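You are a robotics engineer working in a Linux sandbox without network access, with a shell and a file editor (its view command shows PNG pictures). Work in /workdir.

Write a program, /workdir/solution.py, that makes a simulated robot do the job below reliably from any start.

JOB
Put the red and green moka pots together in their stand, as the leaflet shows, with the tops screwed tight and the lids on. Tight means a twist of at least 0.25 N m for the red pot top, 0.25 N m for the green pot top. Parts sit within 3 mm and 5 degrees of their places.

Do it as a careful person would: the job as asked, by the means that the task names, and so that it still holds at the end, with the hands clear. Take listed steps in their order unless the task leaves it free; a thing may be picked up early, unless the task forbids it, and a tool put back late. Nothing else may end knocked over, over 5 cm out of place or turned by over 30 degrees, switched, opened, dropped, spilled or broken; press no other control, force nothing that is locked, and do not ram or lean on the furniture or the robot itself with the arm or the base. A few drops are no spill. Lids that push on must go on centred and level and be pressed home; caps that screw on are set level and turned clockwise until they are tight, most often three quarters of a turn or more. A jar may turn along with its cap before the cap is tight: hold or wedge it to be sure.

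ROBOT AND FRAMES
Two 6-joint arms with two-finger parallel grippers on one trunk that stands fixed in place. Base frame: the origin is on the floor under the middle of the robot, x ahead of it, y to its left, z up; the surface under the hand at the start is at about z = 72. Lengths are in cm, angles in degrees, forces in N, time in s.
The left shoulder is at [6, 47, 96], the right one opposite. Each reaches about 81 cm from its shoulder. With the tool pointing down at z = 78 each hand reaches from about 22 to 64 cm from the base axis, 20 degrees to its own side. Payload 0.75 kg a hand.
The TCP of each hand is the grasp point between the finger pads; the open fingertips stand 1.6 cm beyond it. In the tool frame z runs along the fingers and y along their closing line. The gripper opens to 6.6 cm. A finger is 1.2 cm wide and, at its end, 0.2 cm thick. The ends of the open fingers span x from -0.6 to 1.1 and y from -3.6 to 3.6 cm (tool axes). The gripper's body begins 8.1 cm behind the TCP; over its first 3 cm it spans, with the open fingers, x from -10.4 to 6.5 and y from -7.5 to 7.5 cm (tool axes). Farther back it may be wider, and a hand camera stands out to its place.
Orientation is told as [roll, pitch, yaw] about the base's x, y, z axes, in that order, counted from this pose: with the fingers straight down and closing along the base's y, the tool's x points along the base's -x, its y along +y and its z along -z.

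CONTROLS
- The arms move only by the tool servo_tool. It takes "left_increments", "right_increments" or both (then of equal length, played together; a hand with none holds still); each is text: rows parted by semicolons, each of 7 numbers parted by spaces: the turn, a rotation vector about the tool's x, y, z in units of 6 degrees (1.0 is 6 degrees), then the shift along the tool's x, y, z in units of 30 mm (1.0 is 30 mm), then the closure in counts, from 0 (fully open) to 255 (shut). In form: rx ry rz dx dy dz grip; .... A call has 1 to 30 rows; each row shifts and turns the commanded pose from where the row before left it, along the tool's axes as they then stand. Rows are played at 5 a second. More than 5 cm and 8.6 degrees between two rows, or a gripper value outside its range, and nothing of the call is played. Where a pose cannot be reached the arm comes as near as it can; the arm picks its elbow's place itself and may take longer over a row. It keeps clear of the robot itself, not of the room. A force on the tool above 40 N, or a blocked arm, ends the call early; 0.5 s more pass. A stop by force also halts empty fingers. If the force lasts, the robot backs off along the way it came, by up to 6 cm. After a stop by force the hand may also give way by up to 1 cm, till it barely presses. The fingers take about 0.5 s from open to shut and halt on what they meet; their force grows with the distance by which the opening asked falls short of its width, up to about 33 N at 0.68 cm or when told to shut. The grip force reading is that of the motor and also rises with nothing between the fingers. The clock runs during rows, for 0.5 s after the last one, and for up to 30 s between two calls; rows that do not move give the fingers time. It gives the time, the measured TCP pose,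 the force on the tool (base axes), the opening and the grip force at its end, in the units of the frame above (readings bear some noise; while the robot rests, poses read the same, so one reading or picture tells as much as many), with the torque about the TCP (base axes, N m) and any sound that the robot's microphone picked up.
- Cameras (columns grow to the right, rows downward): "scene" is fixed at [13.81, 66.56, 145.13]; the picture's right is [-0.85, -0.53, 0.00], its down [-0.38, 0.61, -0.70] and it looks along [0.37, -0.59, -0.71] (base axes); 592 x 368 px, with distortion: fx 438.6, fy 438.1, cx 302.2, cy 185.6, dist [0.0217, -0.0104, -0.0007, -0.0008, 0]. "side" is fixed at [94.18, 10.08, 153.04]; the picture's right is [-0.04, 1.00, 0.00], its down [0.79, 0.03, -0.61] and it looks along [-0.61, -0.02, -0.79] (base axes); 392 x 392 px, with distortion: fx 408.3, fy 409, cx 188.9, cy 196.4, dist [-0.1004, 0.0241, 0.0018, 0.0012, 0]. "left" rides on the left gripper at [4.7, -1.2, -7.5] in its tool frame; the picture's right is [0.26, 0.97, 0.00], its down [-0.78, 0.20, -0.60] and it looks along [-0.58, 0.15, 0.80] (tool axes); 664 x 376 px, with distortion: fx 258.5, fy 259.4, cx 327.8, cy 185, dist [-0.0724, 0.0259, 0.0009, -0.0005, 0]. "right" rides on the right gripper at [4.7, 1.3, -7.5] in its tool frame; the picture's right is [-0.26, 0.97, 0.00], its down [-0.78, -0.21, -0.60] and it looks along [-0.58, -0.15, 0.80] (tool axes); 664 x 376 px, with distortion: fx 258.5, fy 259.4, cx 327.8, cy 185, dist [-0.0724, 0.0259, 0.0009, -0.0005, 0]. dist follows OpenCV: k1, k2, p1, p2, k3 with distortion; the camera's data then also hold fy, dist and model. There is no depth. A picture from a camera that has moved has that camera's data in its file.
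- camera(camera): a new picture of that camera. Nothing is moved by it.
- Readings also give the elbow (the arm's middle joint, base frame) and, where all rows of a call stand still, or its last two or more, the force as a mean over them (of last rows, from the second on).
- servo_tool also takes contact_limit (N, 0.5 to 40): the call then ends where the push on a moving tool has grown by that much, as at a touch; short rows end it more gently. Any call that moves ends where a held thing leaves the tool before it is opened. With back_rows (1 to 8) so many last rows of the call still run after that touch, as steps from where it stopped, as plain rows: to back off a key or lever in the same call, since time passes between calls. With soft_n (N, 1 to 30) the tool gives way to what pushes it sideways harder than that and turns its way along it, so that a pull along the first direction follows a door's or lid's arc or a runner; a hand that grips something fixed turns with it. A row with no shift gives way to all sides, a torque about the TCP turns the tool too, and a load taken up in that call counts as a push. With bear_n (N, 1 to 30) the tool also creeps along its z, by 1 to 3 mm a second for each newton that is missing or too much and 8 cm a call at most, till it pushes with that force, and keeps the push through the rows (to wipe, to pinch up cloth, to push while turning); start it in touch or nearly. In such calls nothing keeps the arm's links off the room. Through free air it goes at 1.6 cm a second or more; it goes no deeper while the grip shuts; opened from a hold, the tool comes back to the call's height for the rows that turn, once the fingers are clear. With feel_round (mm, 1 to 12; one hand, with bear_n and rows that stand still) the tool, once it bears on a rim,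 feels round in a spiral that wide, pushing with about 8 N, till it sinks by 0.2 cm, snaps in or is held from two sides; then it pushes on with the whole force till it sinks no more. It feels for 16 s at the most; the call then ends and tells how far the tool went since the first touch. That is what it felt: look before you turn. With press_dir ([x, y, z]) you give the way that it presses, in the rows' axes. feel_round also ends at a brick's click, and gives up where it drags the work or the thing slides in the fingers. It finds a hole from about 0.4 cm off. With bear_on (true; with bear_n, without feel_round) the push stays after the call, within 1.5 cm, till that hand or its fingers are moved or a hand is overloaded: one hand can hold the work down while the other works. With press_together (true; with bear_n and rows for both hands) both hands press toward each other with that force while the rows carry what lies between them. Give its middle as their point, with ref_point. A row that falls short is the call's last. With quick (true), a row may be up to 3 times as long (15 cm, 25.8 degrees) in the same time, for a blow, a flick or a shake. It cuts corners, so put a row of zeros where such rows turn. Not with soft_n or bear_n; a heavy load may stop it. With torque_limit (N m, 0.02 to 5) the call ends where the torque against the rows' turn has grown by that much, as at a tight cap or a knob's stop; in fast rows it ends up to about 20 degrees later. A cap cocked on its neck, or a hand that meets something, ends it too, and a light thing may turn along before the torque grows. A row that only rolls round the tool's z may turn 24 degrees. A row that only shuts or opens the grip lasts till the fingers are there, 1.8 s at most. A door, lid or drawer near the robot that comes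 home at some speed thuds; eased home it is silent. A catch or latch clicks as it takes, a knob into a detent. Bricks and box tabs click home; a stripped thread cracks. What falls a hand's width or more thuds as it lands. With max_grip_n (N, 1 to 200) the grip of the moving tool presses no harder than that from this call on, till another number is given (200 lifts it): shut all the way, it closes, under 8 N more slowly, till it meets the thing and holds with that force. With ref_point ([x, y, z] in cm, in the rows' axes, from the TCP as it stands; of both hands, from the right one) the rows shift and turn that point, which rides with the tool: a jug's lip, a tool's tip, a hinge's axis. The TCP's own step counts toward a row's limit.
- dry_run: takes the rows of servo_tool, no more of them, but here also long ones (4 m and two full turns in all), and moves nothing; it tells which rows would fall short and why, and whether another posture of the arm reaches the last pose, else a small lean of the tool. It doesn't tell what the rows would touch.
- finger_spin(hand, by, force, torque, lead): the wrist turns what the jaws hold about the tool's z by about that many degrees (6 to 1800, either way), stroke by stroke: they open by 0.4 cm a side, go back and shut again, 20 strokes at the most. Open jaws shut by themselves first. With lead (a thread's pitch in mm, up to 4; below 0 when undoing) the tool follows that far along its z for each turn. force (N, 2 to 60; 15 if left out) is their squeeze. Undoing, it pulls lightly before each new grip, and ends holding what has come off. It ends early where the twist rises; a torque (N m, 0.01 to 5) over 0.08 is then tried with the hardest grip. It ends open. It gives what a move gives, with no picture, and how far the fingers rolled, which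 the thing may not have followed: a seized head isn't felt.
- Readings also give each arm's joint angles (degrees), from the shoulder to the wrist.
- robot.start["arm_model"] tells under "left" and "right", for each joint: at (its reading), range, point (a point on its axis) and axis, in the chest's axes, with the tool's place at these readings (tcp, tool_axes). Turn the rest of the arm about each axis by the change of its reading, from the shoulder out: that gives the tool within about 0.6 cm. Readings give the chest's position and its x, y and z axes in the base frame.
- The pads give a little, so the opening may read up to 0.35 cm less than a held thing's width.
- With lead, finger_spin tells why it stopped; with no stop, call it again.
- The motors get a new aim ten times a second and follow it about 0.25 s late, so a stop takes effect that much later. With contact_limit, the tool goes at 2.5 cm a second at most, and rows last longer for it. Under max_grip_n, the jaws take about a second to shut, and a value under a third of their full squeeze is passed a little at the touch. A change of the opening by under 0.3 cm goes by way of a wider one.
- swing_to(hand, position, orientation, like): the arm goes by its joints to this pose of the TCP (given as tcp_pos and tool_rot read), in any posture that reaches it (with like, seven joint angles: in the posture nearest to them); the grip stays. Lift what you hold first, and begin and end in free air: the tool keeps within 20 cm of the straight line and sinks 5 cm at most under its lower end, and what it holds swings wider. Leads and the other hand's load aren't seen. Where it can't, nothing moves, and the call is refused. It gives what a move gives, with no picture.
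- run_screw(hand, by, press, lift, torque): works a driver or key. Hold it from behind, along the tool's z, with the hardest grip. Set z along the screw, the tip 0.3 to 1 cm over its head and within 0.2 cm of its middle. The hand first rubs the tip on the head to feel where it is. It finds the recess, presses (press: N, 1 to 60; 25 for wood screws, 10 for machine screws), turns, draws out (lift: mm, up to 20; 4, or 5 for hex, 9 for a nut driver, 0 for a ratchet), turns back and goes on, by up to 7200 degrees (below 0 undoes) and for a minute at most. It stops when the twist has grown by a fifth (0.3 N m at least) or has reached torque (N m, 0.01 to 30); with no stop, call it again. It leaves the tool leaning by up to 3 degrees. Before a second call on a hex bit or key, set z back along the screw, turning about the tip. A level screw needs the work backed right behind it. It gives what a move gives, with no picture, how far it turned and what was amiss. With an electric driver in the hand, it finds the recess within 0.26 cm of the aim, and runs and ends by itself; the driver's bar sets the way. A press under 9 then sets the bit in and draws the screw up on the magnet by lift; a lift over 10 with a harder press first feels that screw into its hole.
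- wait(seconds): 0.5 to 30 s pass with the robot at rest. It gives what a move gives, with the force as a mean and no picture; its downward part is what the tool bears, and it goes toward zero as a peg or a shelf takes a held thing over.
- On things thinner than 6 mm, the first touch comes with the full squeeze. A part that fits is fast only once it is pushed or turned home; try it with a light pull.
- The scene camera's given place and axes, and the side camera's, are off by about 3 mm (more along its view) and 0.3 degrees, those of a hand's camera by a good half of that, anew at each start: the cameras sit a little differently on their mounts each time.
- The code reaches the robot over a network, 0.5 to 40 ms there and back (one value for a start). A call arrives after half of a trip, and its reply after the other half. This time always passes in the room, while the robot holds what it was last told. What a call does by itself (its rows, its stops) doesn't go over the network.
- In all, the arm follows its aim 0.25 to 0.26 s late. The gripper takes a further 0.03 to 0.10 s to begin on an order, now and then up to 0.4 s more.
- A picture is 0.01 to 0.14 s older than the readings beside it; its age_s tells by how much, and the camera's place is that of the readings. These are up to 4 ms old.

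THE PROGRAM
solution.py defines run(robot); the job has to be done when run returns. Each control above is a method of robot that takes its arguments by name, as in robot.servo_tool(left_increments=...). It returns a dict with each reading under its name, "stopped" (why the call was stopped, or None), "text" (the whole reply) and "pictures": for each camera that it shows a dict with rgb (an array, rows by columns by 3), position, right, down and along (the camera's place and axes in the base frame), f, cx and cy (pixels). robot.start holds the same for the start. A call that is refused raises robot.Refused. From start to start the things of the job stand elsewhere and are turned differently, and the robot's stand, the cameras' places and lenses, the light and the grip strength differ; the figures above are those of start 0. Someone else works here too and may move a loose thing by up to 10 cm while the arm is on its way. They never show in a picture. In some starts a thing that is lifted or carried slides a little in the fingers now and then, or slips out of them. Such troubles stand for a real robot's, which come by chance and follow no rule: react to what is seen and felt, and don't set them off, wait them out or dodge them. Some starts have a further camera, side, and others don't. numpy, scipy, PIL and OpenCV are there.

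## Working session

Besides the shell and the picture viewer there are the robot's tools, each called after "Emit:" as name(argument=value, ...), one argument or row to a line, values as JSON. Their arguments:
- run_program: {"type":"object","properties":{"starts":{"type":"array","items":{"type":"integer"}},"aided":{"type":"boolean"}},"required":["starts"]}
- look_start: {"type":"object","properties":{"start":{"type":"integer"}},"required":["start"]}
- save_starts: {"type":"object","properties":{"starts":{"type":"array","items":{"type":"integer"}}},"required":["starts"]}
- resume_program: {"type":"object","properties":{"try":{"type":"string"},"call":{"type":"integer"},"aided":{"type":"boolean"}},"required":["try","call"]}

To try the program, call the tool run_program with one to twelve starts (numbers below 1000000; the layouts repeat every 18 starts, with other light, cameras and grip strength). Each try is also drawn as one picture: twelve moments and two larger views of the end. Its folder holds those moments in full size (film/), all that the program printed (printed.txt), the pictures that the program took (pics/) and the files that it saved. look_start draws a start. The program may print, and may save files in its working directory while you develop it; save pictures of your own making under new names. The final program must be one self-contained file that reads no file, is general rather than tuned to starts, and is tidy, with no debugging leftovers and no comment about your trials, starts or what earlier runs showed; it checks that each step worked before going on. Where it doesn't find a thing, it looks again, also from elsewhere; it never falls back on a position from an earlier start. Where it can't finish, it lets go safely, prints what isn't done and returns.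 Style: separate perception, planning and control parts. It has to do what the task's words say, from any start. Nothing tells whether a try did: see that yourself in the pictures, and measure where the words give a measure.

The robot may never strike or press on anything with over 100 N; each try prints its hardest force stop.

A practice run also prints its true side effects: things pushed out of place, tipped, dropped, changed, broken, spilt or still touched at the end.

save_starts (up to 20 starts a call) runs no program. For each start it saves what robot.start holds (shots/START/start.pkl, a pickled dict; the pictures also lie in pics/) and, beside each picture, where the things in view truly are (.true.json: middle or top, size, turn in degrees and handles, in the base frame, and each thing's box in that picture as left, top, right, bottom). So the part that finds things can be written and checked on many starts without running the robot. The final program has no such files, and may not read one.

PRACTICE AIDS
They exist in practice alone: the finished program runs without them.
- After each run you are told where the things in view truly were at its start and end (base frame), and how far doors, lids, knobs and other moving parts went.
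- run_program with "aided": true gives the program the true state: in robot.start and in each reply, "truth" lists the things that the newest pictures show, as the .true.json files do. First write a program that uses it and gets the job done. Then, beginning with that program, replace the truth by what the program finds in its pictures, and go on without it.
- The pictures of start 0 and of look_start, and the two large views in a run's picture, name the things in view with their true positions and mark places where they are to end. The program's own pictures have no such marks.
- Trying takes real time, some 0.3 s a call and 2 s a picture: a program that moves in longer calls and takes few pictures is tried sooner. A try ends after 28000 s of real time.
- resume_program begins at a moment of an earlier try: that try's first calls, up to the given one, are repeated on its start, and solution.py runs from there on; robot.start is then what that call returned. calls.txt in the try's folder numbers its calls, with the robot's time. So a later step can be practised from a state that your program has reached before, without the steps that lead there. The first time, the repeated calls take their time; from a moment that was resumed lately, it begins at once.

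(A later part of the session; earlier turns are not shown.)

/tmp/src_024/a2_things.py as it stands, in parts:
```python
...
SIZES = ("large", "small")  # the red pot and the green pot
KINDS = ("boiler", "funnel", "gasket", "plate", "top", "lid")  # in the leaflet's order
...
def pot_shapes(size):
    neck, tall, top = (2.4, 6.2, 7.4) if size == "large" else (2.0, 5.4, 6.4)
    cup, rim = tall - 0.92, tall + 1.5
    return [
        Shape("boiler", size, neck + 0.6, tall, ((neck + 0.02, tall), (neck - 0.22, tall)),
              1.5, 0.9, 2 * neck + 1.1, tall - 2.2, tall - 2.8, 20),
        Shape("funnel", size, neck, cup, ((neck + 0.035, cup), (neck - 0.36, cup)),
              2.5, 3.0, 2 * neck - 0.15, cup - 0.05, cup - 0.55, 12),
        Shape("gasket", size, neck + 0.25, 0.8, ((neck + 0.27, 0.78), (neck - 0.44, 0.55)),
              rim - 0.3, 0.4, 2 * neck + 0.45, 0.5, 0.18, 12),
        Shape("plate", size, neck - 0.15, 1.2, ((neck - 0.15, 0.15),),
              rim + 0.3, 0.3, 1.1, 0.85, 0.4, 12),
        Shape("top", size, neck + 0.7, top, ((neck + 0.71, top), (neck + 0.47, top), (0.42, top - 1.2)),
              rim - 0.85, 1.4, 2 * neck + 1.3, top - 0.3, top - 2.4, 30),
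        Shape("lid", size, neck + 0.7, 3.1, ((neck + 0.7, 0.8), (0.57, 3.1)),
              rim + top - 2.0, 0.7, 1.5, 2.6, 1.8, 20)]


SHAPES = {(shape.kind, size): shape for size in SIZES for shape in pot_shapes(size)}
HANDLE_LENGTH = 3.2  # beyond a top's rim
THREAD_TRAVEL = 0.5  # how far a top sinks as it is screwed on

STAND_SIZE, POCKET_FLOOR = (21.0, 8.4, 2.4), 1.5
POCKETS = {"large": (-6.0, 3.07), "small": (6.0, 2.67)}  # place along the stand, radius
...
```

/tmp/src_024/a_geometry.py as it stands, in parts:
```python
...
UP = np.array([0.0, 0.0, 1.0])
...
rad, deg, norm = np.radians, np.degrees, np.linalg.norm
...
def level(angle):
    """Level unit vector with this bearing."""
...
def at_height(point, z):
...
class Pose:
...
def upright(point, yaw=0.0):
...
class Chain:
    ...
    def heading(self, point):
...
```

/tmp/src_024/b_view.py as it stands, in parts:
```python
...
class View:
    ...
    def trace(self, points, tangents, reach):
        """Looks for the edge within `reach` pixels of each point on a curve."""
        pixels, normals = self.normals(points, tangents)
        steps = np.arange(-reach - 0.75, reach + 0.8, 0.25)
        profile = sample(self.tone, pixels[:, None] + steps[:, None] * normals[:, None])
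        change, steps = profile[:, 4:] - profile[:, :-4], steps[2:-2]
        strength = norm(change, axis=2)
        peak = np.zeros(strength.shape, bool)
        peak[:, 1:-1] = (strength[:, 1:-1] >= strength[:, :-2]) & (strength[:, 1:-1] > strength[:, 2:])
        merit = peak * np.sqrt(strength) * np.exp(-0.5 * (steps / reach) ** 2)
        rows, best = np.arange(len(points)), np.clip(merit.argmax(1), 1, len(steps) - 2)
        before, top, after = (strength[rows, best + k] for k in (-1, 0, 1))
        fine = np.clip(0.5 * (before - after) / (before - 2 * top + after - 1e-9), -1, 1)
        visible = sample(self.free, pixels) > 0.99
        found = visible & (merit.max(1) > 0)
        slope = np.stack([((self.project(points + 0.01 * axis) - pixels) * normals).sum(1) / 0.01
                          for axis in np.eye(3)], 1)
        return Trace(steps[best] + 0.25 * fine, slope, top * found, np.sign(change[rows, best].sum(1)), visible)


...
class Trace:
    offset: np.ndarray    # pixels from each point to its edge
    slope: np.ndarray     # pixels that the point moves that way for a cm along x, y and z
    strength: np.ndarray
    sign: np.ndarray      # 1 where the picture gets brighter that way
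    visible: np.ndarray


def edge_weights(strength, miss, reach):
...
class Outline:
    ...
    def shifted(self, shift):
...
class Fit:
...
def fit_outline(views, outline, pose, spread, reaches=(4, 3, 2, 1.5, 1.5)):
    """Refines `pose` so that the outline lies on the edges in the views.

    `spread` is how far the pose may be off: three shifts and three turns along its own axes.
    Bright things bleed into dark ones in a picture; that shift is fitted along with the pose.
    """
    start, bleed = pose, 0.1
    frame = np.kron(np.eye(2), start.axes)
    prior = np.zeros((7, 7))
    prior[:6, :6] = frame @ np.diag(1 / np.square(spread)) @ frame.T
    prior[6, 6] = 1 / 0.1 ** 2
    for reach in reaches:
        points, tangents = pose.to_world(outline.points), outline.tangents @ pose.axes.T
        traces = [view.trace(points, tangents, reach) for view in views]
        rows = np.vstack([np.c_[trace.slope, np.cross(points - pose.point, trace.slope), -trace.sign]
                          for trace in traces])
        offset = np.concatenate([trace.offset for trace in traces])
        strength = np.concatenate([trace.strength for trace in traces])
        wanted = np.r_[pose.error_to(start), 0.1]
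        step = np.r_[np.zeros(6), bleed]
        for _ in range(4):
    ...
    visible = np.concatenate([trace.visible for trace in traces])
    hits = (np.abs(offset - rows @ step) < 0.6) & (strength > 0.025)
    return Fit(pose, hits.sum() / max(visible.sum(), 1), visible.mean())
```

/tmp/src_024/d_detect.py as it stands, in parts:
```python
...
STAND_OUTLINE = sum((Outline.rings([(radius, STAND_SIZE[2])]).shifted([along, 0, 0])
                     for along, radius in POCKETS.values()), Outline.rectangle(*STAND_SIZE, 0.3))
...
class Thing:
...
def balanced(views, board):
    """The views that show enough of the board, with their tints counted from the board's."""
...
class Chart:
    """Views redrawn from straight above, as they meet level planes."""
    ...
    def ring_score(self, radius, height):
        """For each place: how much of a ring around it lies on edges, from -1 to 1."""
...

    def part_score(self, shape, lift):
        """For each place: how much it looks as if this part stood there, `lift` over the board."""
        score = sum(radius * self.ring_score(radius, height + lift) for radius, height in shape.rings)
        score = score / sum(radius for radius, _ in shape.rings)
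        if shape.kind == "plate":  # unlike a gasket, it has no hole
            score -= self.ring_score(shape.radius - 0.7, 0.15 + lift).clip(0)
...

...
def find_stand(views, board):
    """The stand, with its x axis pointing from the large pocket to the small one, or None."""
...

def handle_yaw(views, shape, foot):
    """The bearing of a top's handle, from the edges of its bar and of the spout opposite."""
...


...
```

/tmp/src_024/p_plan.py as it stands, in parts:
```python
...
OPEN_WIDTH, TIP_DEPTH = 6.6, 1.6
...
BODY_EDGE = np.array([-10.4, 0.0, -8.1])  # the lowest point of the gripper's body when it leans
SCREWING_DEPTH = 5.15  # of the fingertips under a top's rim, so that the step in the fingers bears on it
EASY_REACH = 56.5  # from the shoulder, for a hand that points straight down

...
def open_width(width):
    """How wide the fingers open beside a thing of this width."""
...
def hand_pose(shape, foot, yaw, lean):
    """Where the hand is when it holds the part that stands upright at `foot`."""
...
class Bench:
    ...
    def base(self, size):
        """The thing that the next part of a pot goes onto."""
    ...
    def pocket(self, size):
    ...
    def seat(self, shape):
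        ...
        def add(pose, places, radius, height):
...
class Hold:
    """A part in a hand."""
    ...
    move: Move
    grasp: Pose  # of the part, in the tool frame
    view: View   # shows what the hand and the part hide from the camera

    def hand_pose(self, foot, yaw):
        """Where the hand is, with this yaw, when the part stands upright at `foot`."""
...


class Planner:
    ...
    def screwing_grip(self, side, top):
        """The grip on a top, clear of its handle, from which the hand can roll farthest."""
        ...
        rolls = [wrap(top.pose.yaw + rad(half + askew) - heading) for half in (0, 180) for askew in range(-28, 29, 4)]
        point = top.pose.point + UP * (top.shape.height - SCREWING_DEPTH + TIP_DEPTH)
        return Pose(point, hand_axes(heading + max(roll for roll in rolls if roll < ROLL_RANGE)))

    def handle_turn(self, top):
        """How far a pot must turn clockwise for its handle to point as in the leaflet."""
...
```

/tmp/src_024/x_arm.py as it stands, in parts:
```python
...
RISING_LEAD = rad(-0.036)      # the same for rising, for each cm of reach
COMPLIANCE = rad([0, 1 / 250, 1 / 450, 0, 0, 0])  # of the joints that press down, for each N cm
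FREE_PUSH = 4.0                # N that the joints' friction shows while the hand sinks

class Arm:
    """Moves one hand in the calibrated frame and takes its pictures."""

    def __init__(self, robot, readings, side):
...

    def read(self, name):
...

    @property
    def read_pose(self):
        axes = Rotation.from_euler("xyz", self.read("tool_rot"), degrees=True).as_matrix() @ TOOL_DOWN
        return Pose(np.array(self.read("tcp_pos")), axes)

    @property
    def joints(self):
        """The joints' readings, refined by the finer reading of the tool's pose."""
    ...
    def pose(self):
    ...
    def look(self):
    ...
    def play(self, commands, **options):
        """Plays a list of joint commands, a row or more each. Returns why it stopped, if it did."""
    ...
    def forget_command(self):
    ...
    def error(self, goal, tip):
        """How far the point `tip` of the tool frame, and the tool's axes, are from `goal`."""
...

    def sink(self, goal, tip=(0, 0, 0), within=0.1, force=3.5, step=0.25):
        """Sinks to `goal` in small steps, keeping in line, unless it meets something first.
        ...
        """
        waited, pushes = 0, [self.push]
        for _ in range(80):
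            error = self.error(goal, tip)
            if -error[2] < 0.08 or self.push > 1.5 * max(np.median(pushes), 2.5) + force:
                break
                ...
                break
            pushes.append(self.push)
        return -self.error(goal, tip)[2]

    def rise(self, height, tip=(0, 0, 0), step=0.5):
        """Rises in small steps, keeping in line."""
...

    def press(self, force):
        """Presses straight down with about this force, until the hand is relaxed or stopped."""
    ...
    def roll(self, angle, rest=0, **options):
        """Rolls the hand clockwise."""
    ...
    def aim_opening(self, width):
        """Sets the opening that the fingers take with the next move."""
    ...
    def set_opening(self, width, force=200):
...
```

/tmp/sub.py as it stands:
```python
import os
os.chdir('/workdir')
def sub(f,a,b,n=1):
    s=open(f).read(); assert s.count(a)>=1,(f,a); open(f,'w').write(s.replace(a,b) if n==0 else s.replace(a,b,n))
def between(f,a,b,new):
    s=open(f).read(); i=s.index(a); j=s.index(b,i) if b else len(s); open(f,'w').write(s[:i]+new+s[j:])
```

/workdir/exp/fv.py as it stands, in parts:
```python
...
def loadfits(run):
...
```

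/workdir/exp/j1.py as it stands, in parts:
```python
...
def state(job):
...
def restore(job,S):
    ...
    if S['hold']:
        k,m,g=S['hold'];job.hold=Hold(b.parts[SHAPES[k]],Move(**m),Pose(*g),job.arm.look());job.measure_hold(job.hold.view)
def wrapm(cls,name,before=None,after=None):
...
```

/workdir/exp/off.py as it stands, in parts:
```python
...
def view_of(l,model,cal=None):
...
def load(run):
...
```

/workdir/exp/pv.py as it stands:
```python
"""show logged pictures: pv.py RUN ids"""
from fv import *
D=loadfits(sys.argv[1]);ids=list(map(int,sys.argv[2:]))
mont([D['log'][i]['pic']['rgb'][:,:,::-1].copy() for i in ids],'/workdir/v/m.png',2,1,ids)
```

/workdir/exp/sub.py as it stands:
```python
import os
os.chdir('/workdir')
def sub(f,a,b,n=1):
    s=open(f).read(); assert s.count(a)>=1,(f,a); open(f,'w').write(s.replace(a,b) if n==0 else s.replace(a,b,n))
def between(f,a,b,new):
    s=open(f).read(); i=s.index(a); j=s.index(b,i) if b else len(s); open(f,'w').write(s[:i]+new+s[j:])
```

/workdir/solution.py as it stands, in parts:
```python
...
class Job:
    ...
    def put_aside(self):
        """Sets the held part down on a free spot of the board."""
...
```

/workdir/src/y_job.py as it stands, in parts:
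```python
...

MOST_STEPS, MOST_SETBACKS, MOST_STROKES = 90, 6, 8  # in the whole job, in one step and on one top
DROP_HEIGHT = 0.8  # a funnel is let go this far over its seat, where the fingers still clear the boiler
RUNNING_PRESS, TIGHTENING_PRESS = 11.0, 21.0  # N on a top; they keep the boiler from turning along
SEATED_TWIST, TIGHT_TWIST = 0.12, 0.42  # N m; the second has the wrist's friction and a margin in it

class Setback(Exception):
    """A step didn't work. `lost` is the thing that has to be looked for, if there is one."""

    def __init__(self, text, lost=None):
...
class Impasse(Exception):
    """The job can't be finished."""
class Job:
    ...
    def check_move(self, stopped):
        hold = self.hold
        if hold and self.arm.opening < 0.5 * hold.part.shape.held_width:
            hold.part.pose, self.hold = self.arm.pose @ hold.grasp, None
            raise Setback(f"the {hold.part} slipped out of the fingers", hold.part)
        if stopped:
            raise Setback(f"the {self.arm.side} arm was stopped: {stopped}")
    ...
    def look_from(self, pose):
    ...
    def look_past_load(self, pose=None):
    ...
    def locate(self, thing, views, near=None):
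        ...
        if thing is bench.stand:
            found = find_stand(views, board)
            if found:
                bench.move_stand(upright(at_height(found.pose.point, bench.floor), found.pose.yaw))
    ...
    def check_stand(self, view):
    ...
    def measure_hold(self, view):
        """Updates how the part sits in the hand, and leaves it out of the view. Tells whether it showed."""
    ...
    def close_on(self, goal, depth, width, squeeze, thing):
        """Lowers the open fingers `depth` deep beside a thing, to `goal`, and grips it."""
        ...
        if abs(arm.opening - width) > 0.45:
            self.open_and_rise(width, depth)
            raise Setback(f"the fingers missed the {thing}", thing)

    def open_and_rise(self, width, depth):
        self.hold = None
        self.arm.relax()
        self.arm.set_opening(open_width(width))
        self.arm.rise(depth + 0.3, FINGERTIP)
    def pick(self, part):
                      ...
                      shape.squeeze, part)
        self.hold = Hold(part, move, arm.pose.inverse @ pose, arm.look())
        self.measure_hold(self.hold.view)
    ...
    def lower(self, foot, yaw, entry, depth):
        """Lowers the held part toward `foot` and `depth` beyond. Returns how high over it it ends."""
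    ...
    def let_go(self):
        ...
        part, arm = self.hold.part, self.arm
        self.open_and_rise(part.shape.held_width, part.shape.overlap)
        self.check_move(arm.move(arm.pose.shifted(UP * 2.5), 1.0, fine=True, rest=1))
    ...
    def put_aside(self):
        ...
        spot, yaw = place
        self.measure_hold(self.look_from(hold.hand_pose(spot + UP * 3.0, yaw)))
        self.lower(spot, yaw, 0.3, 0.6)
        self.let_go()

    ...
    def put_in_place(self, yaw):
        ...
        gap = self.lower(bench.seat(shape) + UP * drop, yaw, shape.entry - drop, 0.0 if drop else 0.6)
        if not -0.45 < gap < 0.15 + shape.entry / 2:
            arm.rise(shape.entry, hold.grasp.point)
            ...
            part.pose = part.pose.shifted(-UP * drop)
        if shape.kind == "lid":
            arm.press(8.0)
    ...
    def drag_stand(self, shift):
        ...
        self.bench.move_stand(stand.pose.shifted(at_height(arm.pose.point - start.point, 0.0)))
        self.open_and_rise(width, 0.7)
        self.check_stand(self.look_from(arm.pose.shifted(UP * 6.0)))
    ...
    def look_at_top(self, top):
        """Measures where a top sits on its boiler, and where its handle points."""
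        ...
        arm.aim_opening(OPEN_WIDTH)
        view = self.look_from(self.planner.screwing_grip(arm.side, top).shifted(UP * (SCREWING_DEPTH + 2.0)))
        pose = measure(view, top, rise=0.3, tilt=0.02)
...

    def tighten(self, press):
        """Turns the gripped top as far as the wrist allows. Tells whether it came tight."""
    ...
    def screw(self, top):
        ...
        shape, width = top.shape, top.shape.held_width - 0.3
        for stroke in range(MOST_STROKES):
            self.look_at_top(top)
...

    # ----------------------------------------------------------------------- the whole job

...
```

```bash
cd /workdir; cp -r src src_0700; python3 - <<'EOF'
import sys;sys.path.insert(0,'exp')
from sub import *
f='src/x_arm.py'
between(f,'COMPLIANCE =','\n\nclass Arm','''COMPLIANCE = rad(1 / np.array([300, 250, 450, 100, 200, np.inf]))  # of each joint, for each N cm
FREE_PUSH, TOUCH_PUSH = 4.0, 7.2  # N that a sinking hand reads in free air, and when it has met something
''')
sub(f,'''    @property
    def twist(self):''','''    @property
    def steady_push(self):
        """The push on a hand at rest, less the friction that then shows along the stretched arm."""
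        return np.dot(self.read("contact_force"), UP - 0.28 * level(self.chain.heading(self.pose.point)))

    @property
    def twist(self):''')
sub(f,'within=0.1, force=3.5, step=0.25','within=0.1, step=0.25')
sub(f,'        waited, pushes = 0, [self.push]\n        for _ in range(80):','        waited = 0\n        for count in range(80):')
sub(f,'if -error[2] < 0.08 or self.push > 1.5 * max(np.median(pushes), 2.5) + force:','if -error[2] < 0.08 or (count and self.push > TOUCH_PUSH):')
sub(f,'            pushes.append(self.push)\n','')
between(f,'    def press(self, force):','    @property\n    def roll_room','''    def bear(self, force, below=0.0):
        """Adds about this force to what the hand bears on a point so far below its TCP."""
        jacobian = self.chain.state(self.joints)[1]
        return self.play([self.command + COMPLIANCE * (np.r_[force, np.cross(force, UP * below)] @ jacobian)])

    def press(self, force):
        """Presses straight down with about this force, until the hand is relaxed or stopped."""
        for _ in range(8):
            missing = min(force + FREE_PUSH - self.steady_push, 9.0)
            if missing < 1.5 or self.bear(-0.75 * missing * UP):
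                return

    def still_presses(self):
        """Whether a press has lasted. An overload between two calls ends it and resets the command."""
        if self.steady_push < TOUCH_PUSH:
            self.forget_command()
        return self.steady_push >= TOUCH_PUSH

    def relax(self):
        """Stops pressing on whatever the hand touches."""
        if self.steady_push > 18.0:
            self.play([self.command + (self.joints - self.command) / 4])
            self.still_presses()
        return self.play([self.joints])

''')
f='src/a2_things.py'
sub(f,'cup - 0.55, 12)','cup - 0.55, 15)');sub(f,'0.5, 0.18, 12)','0.5, 0.18, 18)');sub(f,'0.85, 0.4, 12)','0.85, 0.4, 18)')
sub(f,'THREAD_TRAVEL = 0.5  # how far a top sinks as it is screwed on\n','COLLAR_HEIGHT = 2.0  # of the wider foot of a top, on which the fingertips can press\n')
f='src/p_plan.py'
between(f,'SCREWING_DEPTH =','EASY_REACH','')
sub(f,'point = top.pose.point + UP * (top.shape.height - SCREWING_DEPTH + TIP_DEPTH)','point = top.pose.point + UP * (COLLAR_HEIGHT + 0.4 + TIP_DEPTH)')
sub(f,'''    grasp: Pose  # of the part, in the tool frame
    view: View   # shows what the hand and the part hide from the camera
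''','''    grasp: Pose     # of the part, in the tool frame
    opening: float  # of the fingers
    view: View      # shows what the hand and the part hide from the camera
''')
f='src/y_job.py'
between(f,'RUNNING_PRESS, TIGHTENING_PRESS','\n\nclass Setback','''RUNNING_PRESS, TIGHTENING_PRESS = 11.0, 20.0  # N on a top; they keep the boiler from turning along
WEDGES = {0: 8.0, 7: 4.0, 11: 3.0}  # at these steps of the tightening, N more against the pocket's wall
SEATED_TWIST, TIGHT_TWIST, MOST_TWIST = 0.12, 0.42, 0.62  # N m, with the wrist's friction in the last two
''')
between(f,'        hold = self.hold\n        if hold and self.arm.opening','        if stopped:','''        hold, opening = self.hold, self.arm.opening
        if hold and abs(opening - hold.opening) > 0.45:
            hold.part.pose, hold.opening = self.arm.pose @ hold.grasp, opening
            if opening < 0.15:
                self.hold = None
                self.arm.aim_opening(1.5)
            raise Setback(f"the {hold.part} slipped in the fingers", hold.part)
''')
sub(f,'            self.open_and_rise(width, depth)\n','            self.open_and_rise(depth)\n')
sub(f,'def open_and_rise(self, width, depth):','def open_and_rise(self, depth):')
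sub(f,'self.arm.set_opening(open_width(width))','self.arm.set_opening(open_width(self.arm.opening + 0.1))')
sub(f,'self.open_and_rise(part.shape.held_width, part.shape.overlap)','self.open_and_rise(part.shape.overlap)')
sub(f,'self.open_and_rise(width, 0.7)','self.open_and_rise(0.7)')
sub(f,'Hold(part, move, arm.pose.inverse @ pose, arm.look())','Hold(part, move, arm.pose.inverse @ pose, arm.opening, arm.look())')
sub(f,'''        self.measure_hold(self.look_from(hold.hand_pose(spot + UP * 3.0, yaw)))
        self.lower(spot, yaw, 0.3, 0.6)
''','''        slide = hold.part.shape.overlap + 0.5  # the most that the part can have slid down
        held = self.measure_hold(self.look_from(hold.hand_pose(spot + UP * (slide + 2.0), yaw)))
        self.lower(spot, yaw, 0.3 if held else slide, 0.6)
''')
between(f,'        if not -0.45 < gap','        if shape.kind == "lid"','''        if gap > 0.15 + shape.entry / 2:
            arm.rise(shape.entry, hold.grasp.point)
            raise Setback(f"the {part} didn't go in")
        if drop or gap < -0.45:  # no touch has told that the pot is under it
            self.check_stand(self.look_past_load())
        part.pose = Pose(at_height(part.pose.point, bench.seat(shape)[2]), part.pose.axes)
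''')
sub(f,'.shifted(UP * (SCREWING_DEPTH + 2.0)))','.shifted(UP * shape.height))')
between(f,'    def tighten(self, press):','    # ----------------------------------------------------------------------- the whole job','''    def tighten(self):
        """Turns the gripped top as far as the wrist allows. Tells whether it came tight."""
        arm, twists = self.arm, []
        arm.press(RUNNING_PRESS)
        if not arm.roll(arm.roll_room, torque_limit=SEATED_TWIST) or arm.roll_room < rad(70):
            return False
        arm.press(TIGHTENING_PRESS)
        sideways = level(arm.chain.heading(arm.pose.point) + np.pi / 2)
        for step in range(min(16, int(arm.roll_room / rad(7)))):
            if step in WEDGES and arm.bear(WEDGES[step] * sideways, below=7.0):
                return False
            if not arm.still_presses() or arm.roll(rad(7), rest=3) or not arm.still_presses():
                return False
            twists.append(arm.twist)
            if sum(twists[-3:]) > 3 * TIGHT_TWIST or min(twists[-2:]) > MOST_TWIST:
                return True
        return False

    def screw(self, top):
        """Screws a top tight, stroke by stroke, and then turns the pot so that its handle points the right way."""
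        shape, depth = top.shape, top.shape.height - COLLAR_HEIGHT
        for _ in range(MOST_STROKES):
            self.look_at_top(top)
            if shape in self.tight and not self.planner.handle_turn(top):
                self.aimed.add(shape)
                return
            arm = self.arm
            self.close_on(self.planner.screwing_grip(arm.side, top), depth - 0.4, shape.held_width - 0.25, 200, top)
            grasp = arm.pose.inverse @ top.pose
            if shape not in self.tight and self.tighten():
                self.tight.add(shape)
            if shape in self.tight:
                arm.relax()
                arm.roll(min(self.planner.handle_turn(replace(top, pose=arm.pose @ grasp)), arm.roll_room))
            top.pose = upright(top.pose.point, (arm.pose @ grasp).yaw)
            self.open_and_rise(depth)
        raise Impasse(f"the {top} doesn't come tight")

''')
f='src/b_view.py'
sub(f,'''        return Trace(steps[best] + 0.25 * fine, slope, top * found, np.sign(change[rows, best].sum(1)), visible)''','''        glare = visible & (profile.min(axis=(1, 2)) > 0.97)
        return Trace(steps[best] + 0.25 * fine, slope, top * found, np.sign(change[rows, best].sum(1)), visible, glare)''')
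sub(f,'''    visible: np.ndarray
''','''    visible: np.ndarray
    glare: np.ndarray     # where the picture is too bright to show an edge
''')
sub(f,'''    return Fit(pose, hits.sum() / max(visible.sum(), 1), visible.mean())''','''    glare = sum(trace.glare.sum() for trace in traces)
    return Fit(pose, hits.sum() / max(visible.sum() - 0.7 * glare, 1), visible.mean())''')
f='exp/j1.py'
sub(f,'Pose(*g),job.arm.look())','Pose(*g),job.arm.opening,job.arm.look())')
EOF
grep -n "THREAD_TRAVEL\|SCREWING_DEPTH" src/*; cd exp; python3 refit.py 027_start62 | tail -12
```

```text
35 measure_hold small gasket   off [0.1  0.09 0.08] tilt 1.8 sup 0.71 was 0.71 [0.71 0.56 0.28 0.26]
36 let_go       small gasket   off [0.2 0.1 0.1] tilt 0.1 sup 0.89 was 0.89 [0.89 0.88 0.46 0.41]
37 pick         small gasket   off [0.23 0.07 0.04] tilt 0.6 sup 0.83 was 0.83 [0.83 0.82 0.32 0.28]
38 measure_hold small gasket   off [0.21 0.11 0.04] tilt 0.8 sup 0.80 was 0.82 [0.8  0.79 0.34 0.24]
39 measure_hold small gasket   off [0.19 0.01 0.19] tilt 1.1 sup 0.74 was 0.74 [0.74 0.7  0.26 0.21]
39 measure_base small funnel   off [0.19 0.04 0.15] tilt 0.0 sup 0.66 was 0.66 [0.66 0.66 0.25 0.37]
40 let_go       small gasket   off [0.21 0.07 0.03] tilt 0.7 sup 0.72 was 0.72 [0.68 0.72 0.22 0.23]
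41 pick         small plate    off [ 0.21 -0.02  0.13] tilt 0.3 sup 0.92 was 0.84 [0.9  0.92 0.21 0.15]
42 measure_hold small plate    off [ 0.26 -0.02  0.12] tilt 0.4 sup 0.93 was 0.88 [0.93 0.93 0.17 0.18]
43 measure_hold small plate    off [0.2  0.01 0.12] tilt 1.3 sup 1.00 was 1.00 [1.   1.   0.41 0.56]
43 measure_base small gasket   off [0.17 0.03 0.13] tilt 0.1 sup 0.77 was 0.77 [0.77 0.76 0.46 0.29]
44 let_go       small plate    off [ 0.23 -0.03  0.17] tilt 0.4 sup 0.59 was 0.36 [0.59 0.46 0.36 0.4 ]
```

```bash
cd /workdir; python3 - <<'EOF'
import sys;sys.path.insert(0,'exp')
from sub import *
f='src/d_detect.py'
sub(f,'''    def part_score(self, shape, lift):
        """For each place: how much it looks as if this part stood there, `lift` over the board."""
        score = sum(radius * self.ring_score(radius, height + lift) for radius, height in shape.rings)
        score = score / sum(radius for radius, _ in shape.rings)
''','''    def rings_score(self, rings, lift):
        scores = [self.ring_score(radius, height + lift) for radius, height in rings]
        return np.average(scores, axis=0, weights=[radius for radius, _ in rings])

    def part_score(self, shape, lift):
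        """For each place: how much it looks as if this part stood there, `lift` over the board."""
        score = self.rings_score(shape.rings, lift)
''')
sub(f,'''def handle_yaw(views''','''def find_loaded_stand(views, board, near, uppermost):
    """The stand, somewhere about the pose `near`, found by the thing that is uppermost at each pocket, or None."""
    chart, scores = Chart(balanced(views, board), near.point, (20, 20), 0.125), []
    for thing, (_, radius) in zip(uppermost, POCKETS.values()):
        rings = thing.shape.rings if thing.shape else [(radius, STAND_SIZE[2])]
        scores.append(ndimage.maximum_filter(chart.rings_score(rings, thing.pose.point[2] - near.point[2]).clip(0), 3))
    yaws = near.yaw + rad(np.arange(-40, 41))
    pairs = np.array([np.prod([ndimage.shift(score, -along * level(yaw)[:2] / chart.cell, order=0)
                               for score, (along, _) in zip(scores, POCKETS.values())], axis=0) for yaw in yaws])
    which, row, column = np.unravel_index(pairs.argmax(), pairs.shape)
    return Thing(STAND_OUTLINE, upright(chart.grid[row, column], yaws[which])) if pairs.max() > 0.08 else None


def handle_yaw(views''')
f='src/y_job.py'
sub(f,'''            found = find_stand(views, board)
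            if found:''','''            uppermost = [bench.base(size) for size in SIZES]
            found = find_loaded_stand(views, board, thing.pose, uppermost) if bench.placed else find_stand(views, board)
            if found:''')
sub(f,'MOST_STROKES = 90, 6, 8','MOST_STROKES = 90, 6, 9')
sub(f,'''    def tighten(self):
        """Turns the gripped top as far as the wrist allows. Tells whether it came tight."""
        arm, twists = self.arm, []
        arm.press(RUNNING_PRESS)
        if not arm.roll(arm.roll_room, torque_limit=SEATED_TWIST) or arm.roll_room < rad(70):
            return False
''','''    def run_down(self):
        """Turns the gripped top as far as the wrist allows. Tells whether it began to resist."""
        self.arm.press(RUNNING_PRESS)
        return bool(self.arm.roll(self.arm.roll_room, torque_limit=SEATED_TWIST))

    def tighten(self):
        """Turns the gripped top on, with its boiler wedged in the pocket. Tells whether it came tight."""
        arm, twists = self.arm, []
''')
sub(f,'''        for _ in range(MOST_STROKES):''','''        for stroke in range(MOST_STROKES):''')
sub(f,'''            if shape not in self.tight and self.tighten():
                self.tight.add(shape)
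''','''            if shape not in self.tight and (stroke >= RUNNING_STROKES or self.run_down()):
                if arm.roll_room > rad(70) and self.tighten():
                    self.tight.add(shape)
''')
sub(f,'RUNNING_PRESS, TIGHTENING_PRESS =','RUNNING_STROKES = 3  # more than the whole thread takes\nRUNNING_PRESS, TIGHTENING_PRESS =')
EOF
cd exp; cat > ls1.py <<'EOF'
from fv import *
import time
for run in ['024_start39','024_start36','024_start52']:
    D=loadfits(run);S=pickle.load(open(f'/workdir/runs/{run}/states.pkl','rb'));ks=sorted(S)
    for k in ks[2::3]+ks[-1:]:
        s=S[k];board=Pose(*s['board'])
        if not s['placed']: continue
        up=[]
        for size in SIZES:
            st=[kind for kind in KINDS if (kind,size) in s['placed']]
            up.append(Thing(None,Pose(*s['parts'][st[-1],size]),SHAPES[st[-1],size]) if st else Thing(None,Pose(*s['stand'])))
        ids=[i for i,l in enumerate(D['log']) if l['n']>=k-25][:4]
        if run=='024_start39' and k==ks[-1]: ids=range(87,91)
        V=[view_of(D['log'][i],D['model'],s['arms'][D['log'][i]['cam']][0]) for i in ids]
        import off
        _u=np.unravel_index
        t=time.time();r=find_loaded_stand(V,board,Pose(*s['stand']).shifted([3,-4,0]),up)
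        T=D['log'][ids[0]]['truth']['pot stand']
        print(run,k,[str(u) for u in up],r and (r.pose.point,deg(r.pose.yaw).round()),s['stand'][0],deg(Pose(*s['stand']).yaw).round(),T['centre'],T['yaw'],'%.1fs'%(time.time()-t))
EOF
sed -i 's/    which, row, column = np.unravel_index(pairs.argmax(), pairs.shape)/    print("PAIR", pairs.max())\n&/' ../src/d_detect.py; python3 ls1.py; sed -i '/print("PAIR"/d' ../src/d_detect.py
```

```text
PAIR 0.23817685914475684
024_start39 102 ['large boiler', 'stand'] (array([40.69, 13.06, 73.38]), np.float64(-86.0)) [40.44 13.06 73.38] -88.0 [40.2, 12.5, 74.4] -89.0 0.8s
PAIR 0.48691039588027174
024_start39 181 ['large boiler', 'small boiler'] (array([40.31, 13.08, 73.38]), np.float64(-89.0)) [40.44 13.08 73.38] -88.0 [40.2, 12.5, 74.4] -89.0 0.7s
PAIR 0.2464111808046894
024_start39 266 ['large funnel', 'small funnel'] (array([40.59, 13.18, 73.38]), np.float64(-89.0)) [40.47 13.06 73.38] -88.0 [40.2, 12.5, 74.4] -89.0 0.7s
PAIR 0.3454350714263911
024_start39 332 ['large funnel', 'small funnel'] (array([40.47, 13.18, 73.38]), np.float64(-90.0)) [40.47 13.06 73.38] -88.0 [40.2, 12.5, 74.4] -89.0 0.8s
PAIR 0.16946333856403795
024_start39 403 ['large gasket', 'small gasket'] (array([39.84,  0.68, 73.38]), np.float64(-90.0)) [40.47 13.06 73.38] -88.0 [40.2, 12.5, 74.4] -89.0 0.8s
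PAIR 0.33108448475057434
024_start39 458 ['large plate', 'small gasket'] (array([40.22, 13.31, 73.38]), np.float64(-86.0)) [40.47 13.06 73.38] -88.0 [40.2, 12.5, 74.4] -89.0 0.6s
PAIR 0.2149647854368087
024_start39 565 ['large top', 'small plate'] (array([43.97, 14.93, 73.38]), np.float64(-49.0)) [40.47 13.06 73.38] -88.0 [40.2, 12.5, 74.4] -89.0 0.6s
PAIR 0.15019579032733935
024_start39 746 ['large top', 'small plate'] (array([32.47,  0.68, 73.38]), np.float64(-127.0)) [40.47 13.06 73.38] -88.0 [40.1, 12.6, 74.4] -89.0 0.6s
PAIR 0.5613906104362775
024_start39 807 ['large top', 'small top'] (array([39.84, 17.93, 73.38]), np.float64(-96.0)) [40.47 13.06 73.38] -88.0 [39.7, 17.3, 74.4] -95.0 0.7s
PAIR 0.5613906104362775
024_start39 807 ['large top', 'small top'] (array([39.84, 17.93, 73.38]), np.float64(-96.0)) [40.47 13.06 73.38] -88.0 [39.7, 17.3, 74.4] -95.0 0.9s
PAIR 0.5771126504965096
024_start36 195 ['large boiler', 'small boiler'] (array([37.73, 11.29, 73.12]), np.float64(-129.0)) [41.48  9.67 73.12] -89.0 [41.7, 9.4, 74.4] -89.0 0.6s
PAIR 0.24036753045030837
024_start36 263 ['large funnel', 'small boiler'] (array([37.52, 20.49, 73.12]), np.float64(-124.0)) [41.52  9.62 73.12] -89.0 [41.7, 9.4, 74.4] -89.0 0.6s
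PAIR 0.36253903245074665
024_start36 336 ['large gasket', 'small funnel'] (array([41.7 ,  9.65, 73.12]), np.float64(-89.0)) [41.45  9.53 73.12] -89.0 [41.7, 9.4, 74.4] -89.0 0.6s
PAIR 0.7325479669939933
024_start36 407 ['large gasket', 'small gasket'] (array([41.82,  9.78, 73.12]), np.float64(-90.0)) [41.45  9.53 73.12] -89.0 [41.7, 9.4, 74.4] -89.0 0.7s
PAIR 0.3751945946805222
024_start36 485 ['large plate', 'small plate'] (array([41.45,  9.65, 73.12]), np.float64(-91.0)) [41.45  9.53 73.12] -89.0 [41.7, 9.4, 74.4] -89.0 0.5s
PAIR 0.2903471773913523
024_start36 715 ['large top', 'small plate'] (array([41.45,  9.53, 73.12]), np.float64(-91.0)) [41.45  9.53 73.12] -89.0 [41.7, 9.4, 74.4] -90.0 0.6s
PAIR 0.44498603592346886
024_start36 936 ['large top', 'small top'] (array([41.07, 10.03, 73.12]), np.float64(-91.0)) [41.45  9.53 73.12] -89.0 [41.3, 10.0, 74.4] -91.0 0.8s
PAIR 0.5047186383093076
024_start36 1008 ['large lid', 'small top'] (array([41.32, 10.15, 73.12]), np.float64(-93.0)) [41.45  9.53 73.12] -89.0 [41.3, 10.0, 74.4] -91.0 0.7s
PAIR 0.46940406001189394
024_start36 1043 ['large lid', 'small lid'] (array([41.32, 10.28, 73.12]), np.float64(-93.0)) [41.45  9.53 73.12] -89.0 [41.3, 10.0, 74.4] -91.0 0.6s
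PAIR 0.46940406001189394
024_start36 1043 ['large lid', 'small lid'] (array([41.32, 10.28, 73.12]), np.float64(-93.0)) [41.45  9.53 73.12] -89.0 [41.3, 10.0, 74.4] -91.0 0.7s
PAIR 0.2690181771959325
024_start52 111 ['large boiler', 'stand'] (array([39.91, 23.02, 73.29]), np.float64(-90.0)) [39.91 23.02 73.29] -89.0 [40.2, 23.0, 74.4] -90.0 0.7s
PAIR 0.5970296035854094
024_start52 187 ['large boiler', 'small boiler'] (array([39.93, 23.14, 73.29]), np.float64(-90.0)) [39.93 23.01 73.29] -89.0 [40.2, 23.0, 74.4] -90.0 0.7s
PAIR 0.4488889588432843
024_start52 283 ['large funnel', 'small funnel'] (array([39.95, 23.23, 73.29]), np.float64(-89.0)) [39.95 22.98 73.29] -89.0 [40.2, 23.0, 74.4] -90.0 0.8s
PAIR 0.5862073053888324
024_start52 341 ['large gasket', 'small funnel'] (array([40.07, 23.11, 73.29]), np.float64(-90.0)) [39.95 22.98 73.29] -89.0 [40.2, 23.0, 74.4] -90.0 0.8s
PAIR 0.47184823304202755
024_start52 413 ['large plate', 'small gasket'] (array([39.95, 23.36, 73.29]), np.float64(-89.0)) [39.95 22.98 73.29] -89.0 [40.2, 23.0, 74.4] -90.0 0.7s
PAIR 0.35203127001652845
024_start52 490 ['large plate', 'small plate'] (array([39.82, 22.98, 73.29]), np.float64(-92.0)) [39.95 22.98 73.29] -89.0 [40.2, 23.0, 74.4] -90.0 0.7s
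PAIR 0.6140395356895647
024_start52 676 ['large top', 'small plate'] (array([39.82, 23.11, 73.29]), np.float64(-89.0)) [39.95 22.98 73.29] -89.0 [40.1, 23.1, 74.4] -90.0 0.6s
PAIR 0.4647938164608388
024_start52 903 ['large top', 'small top'] (array([39.57, 23.36, 73.29]), np.float64(-91.0)) [39.95 22.98 73.29] -89.0 [39.8, 23.2, 74.4] -91.0 0.6s
PAIR 0.2939679773554144
024_start52 975 ['large top', 'small top'] (array([39.7 , 23.36, 73.29]), np.float64(-92.0)) [39.95 22.98 73.29] -89.0 [39.8, 23.2, 74.4] -91.0 0.8s
PAIR 0.4595923082410129
024_start52 979 ['large lid', 'small lid'] (array([39.7 , 23.36, 73.29]), np.float64(-91.0)) [39.95 22.98 73.29] -89.0 [39.8, 23.2, 74.4] -91.0 0.8s
```

```bash
cd /workdir; sed -i 's/if pairs.max() > 0.08 else None/if pairs.max() > 0.2 else None/' src/d_detect.py
./build.sh core exp/j1.py exp/go.py; python3 -m pyflakes solution.py 2>/dev/null | head
```

```text
(no output)
```

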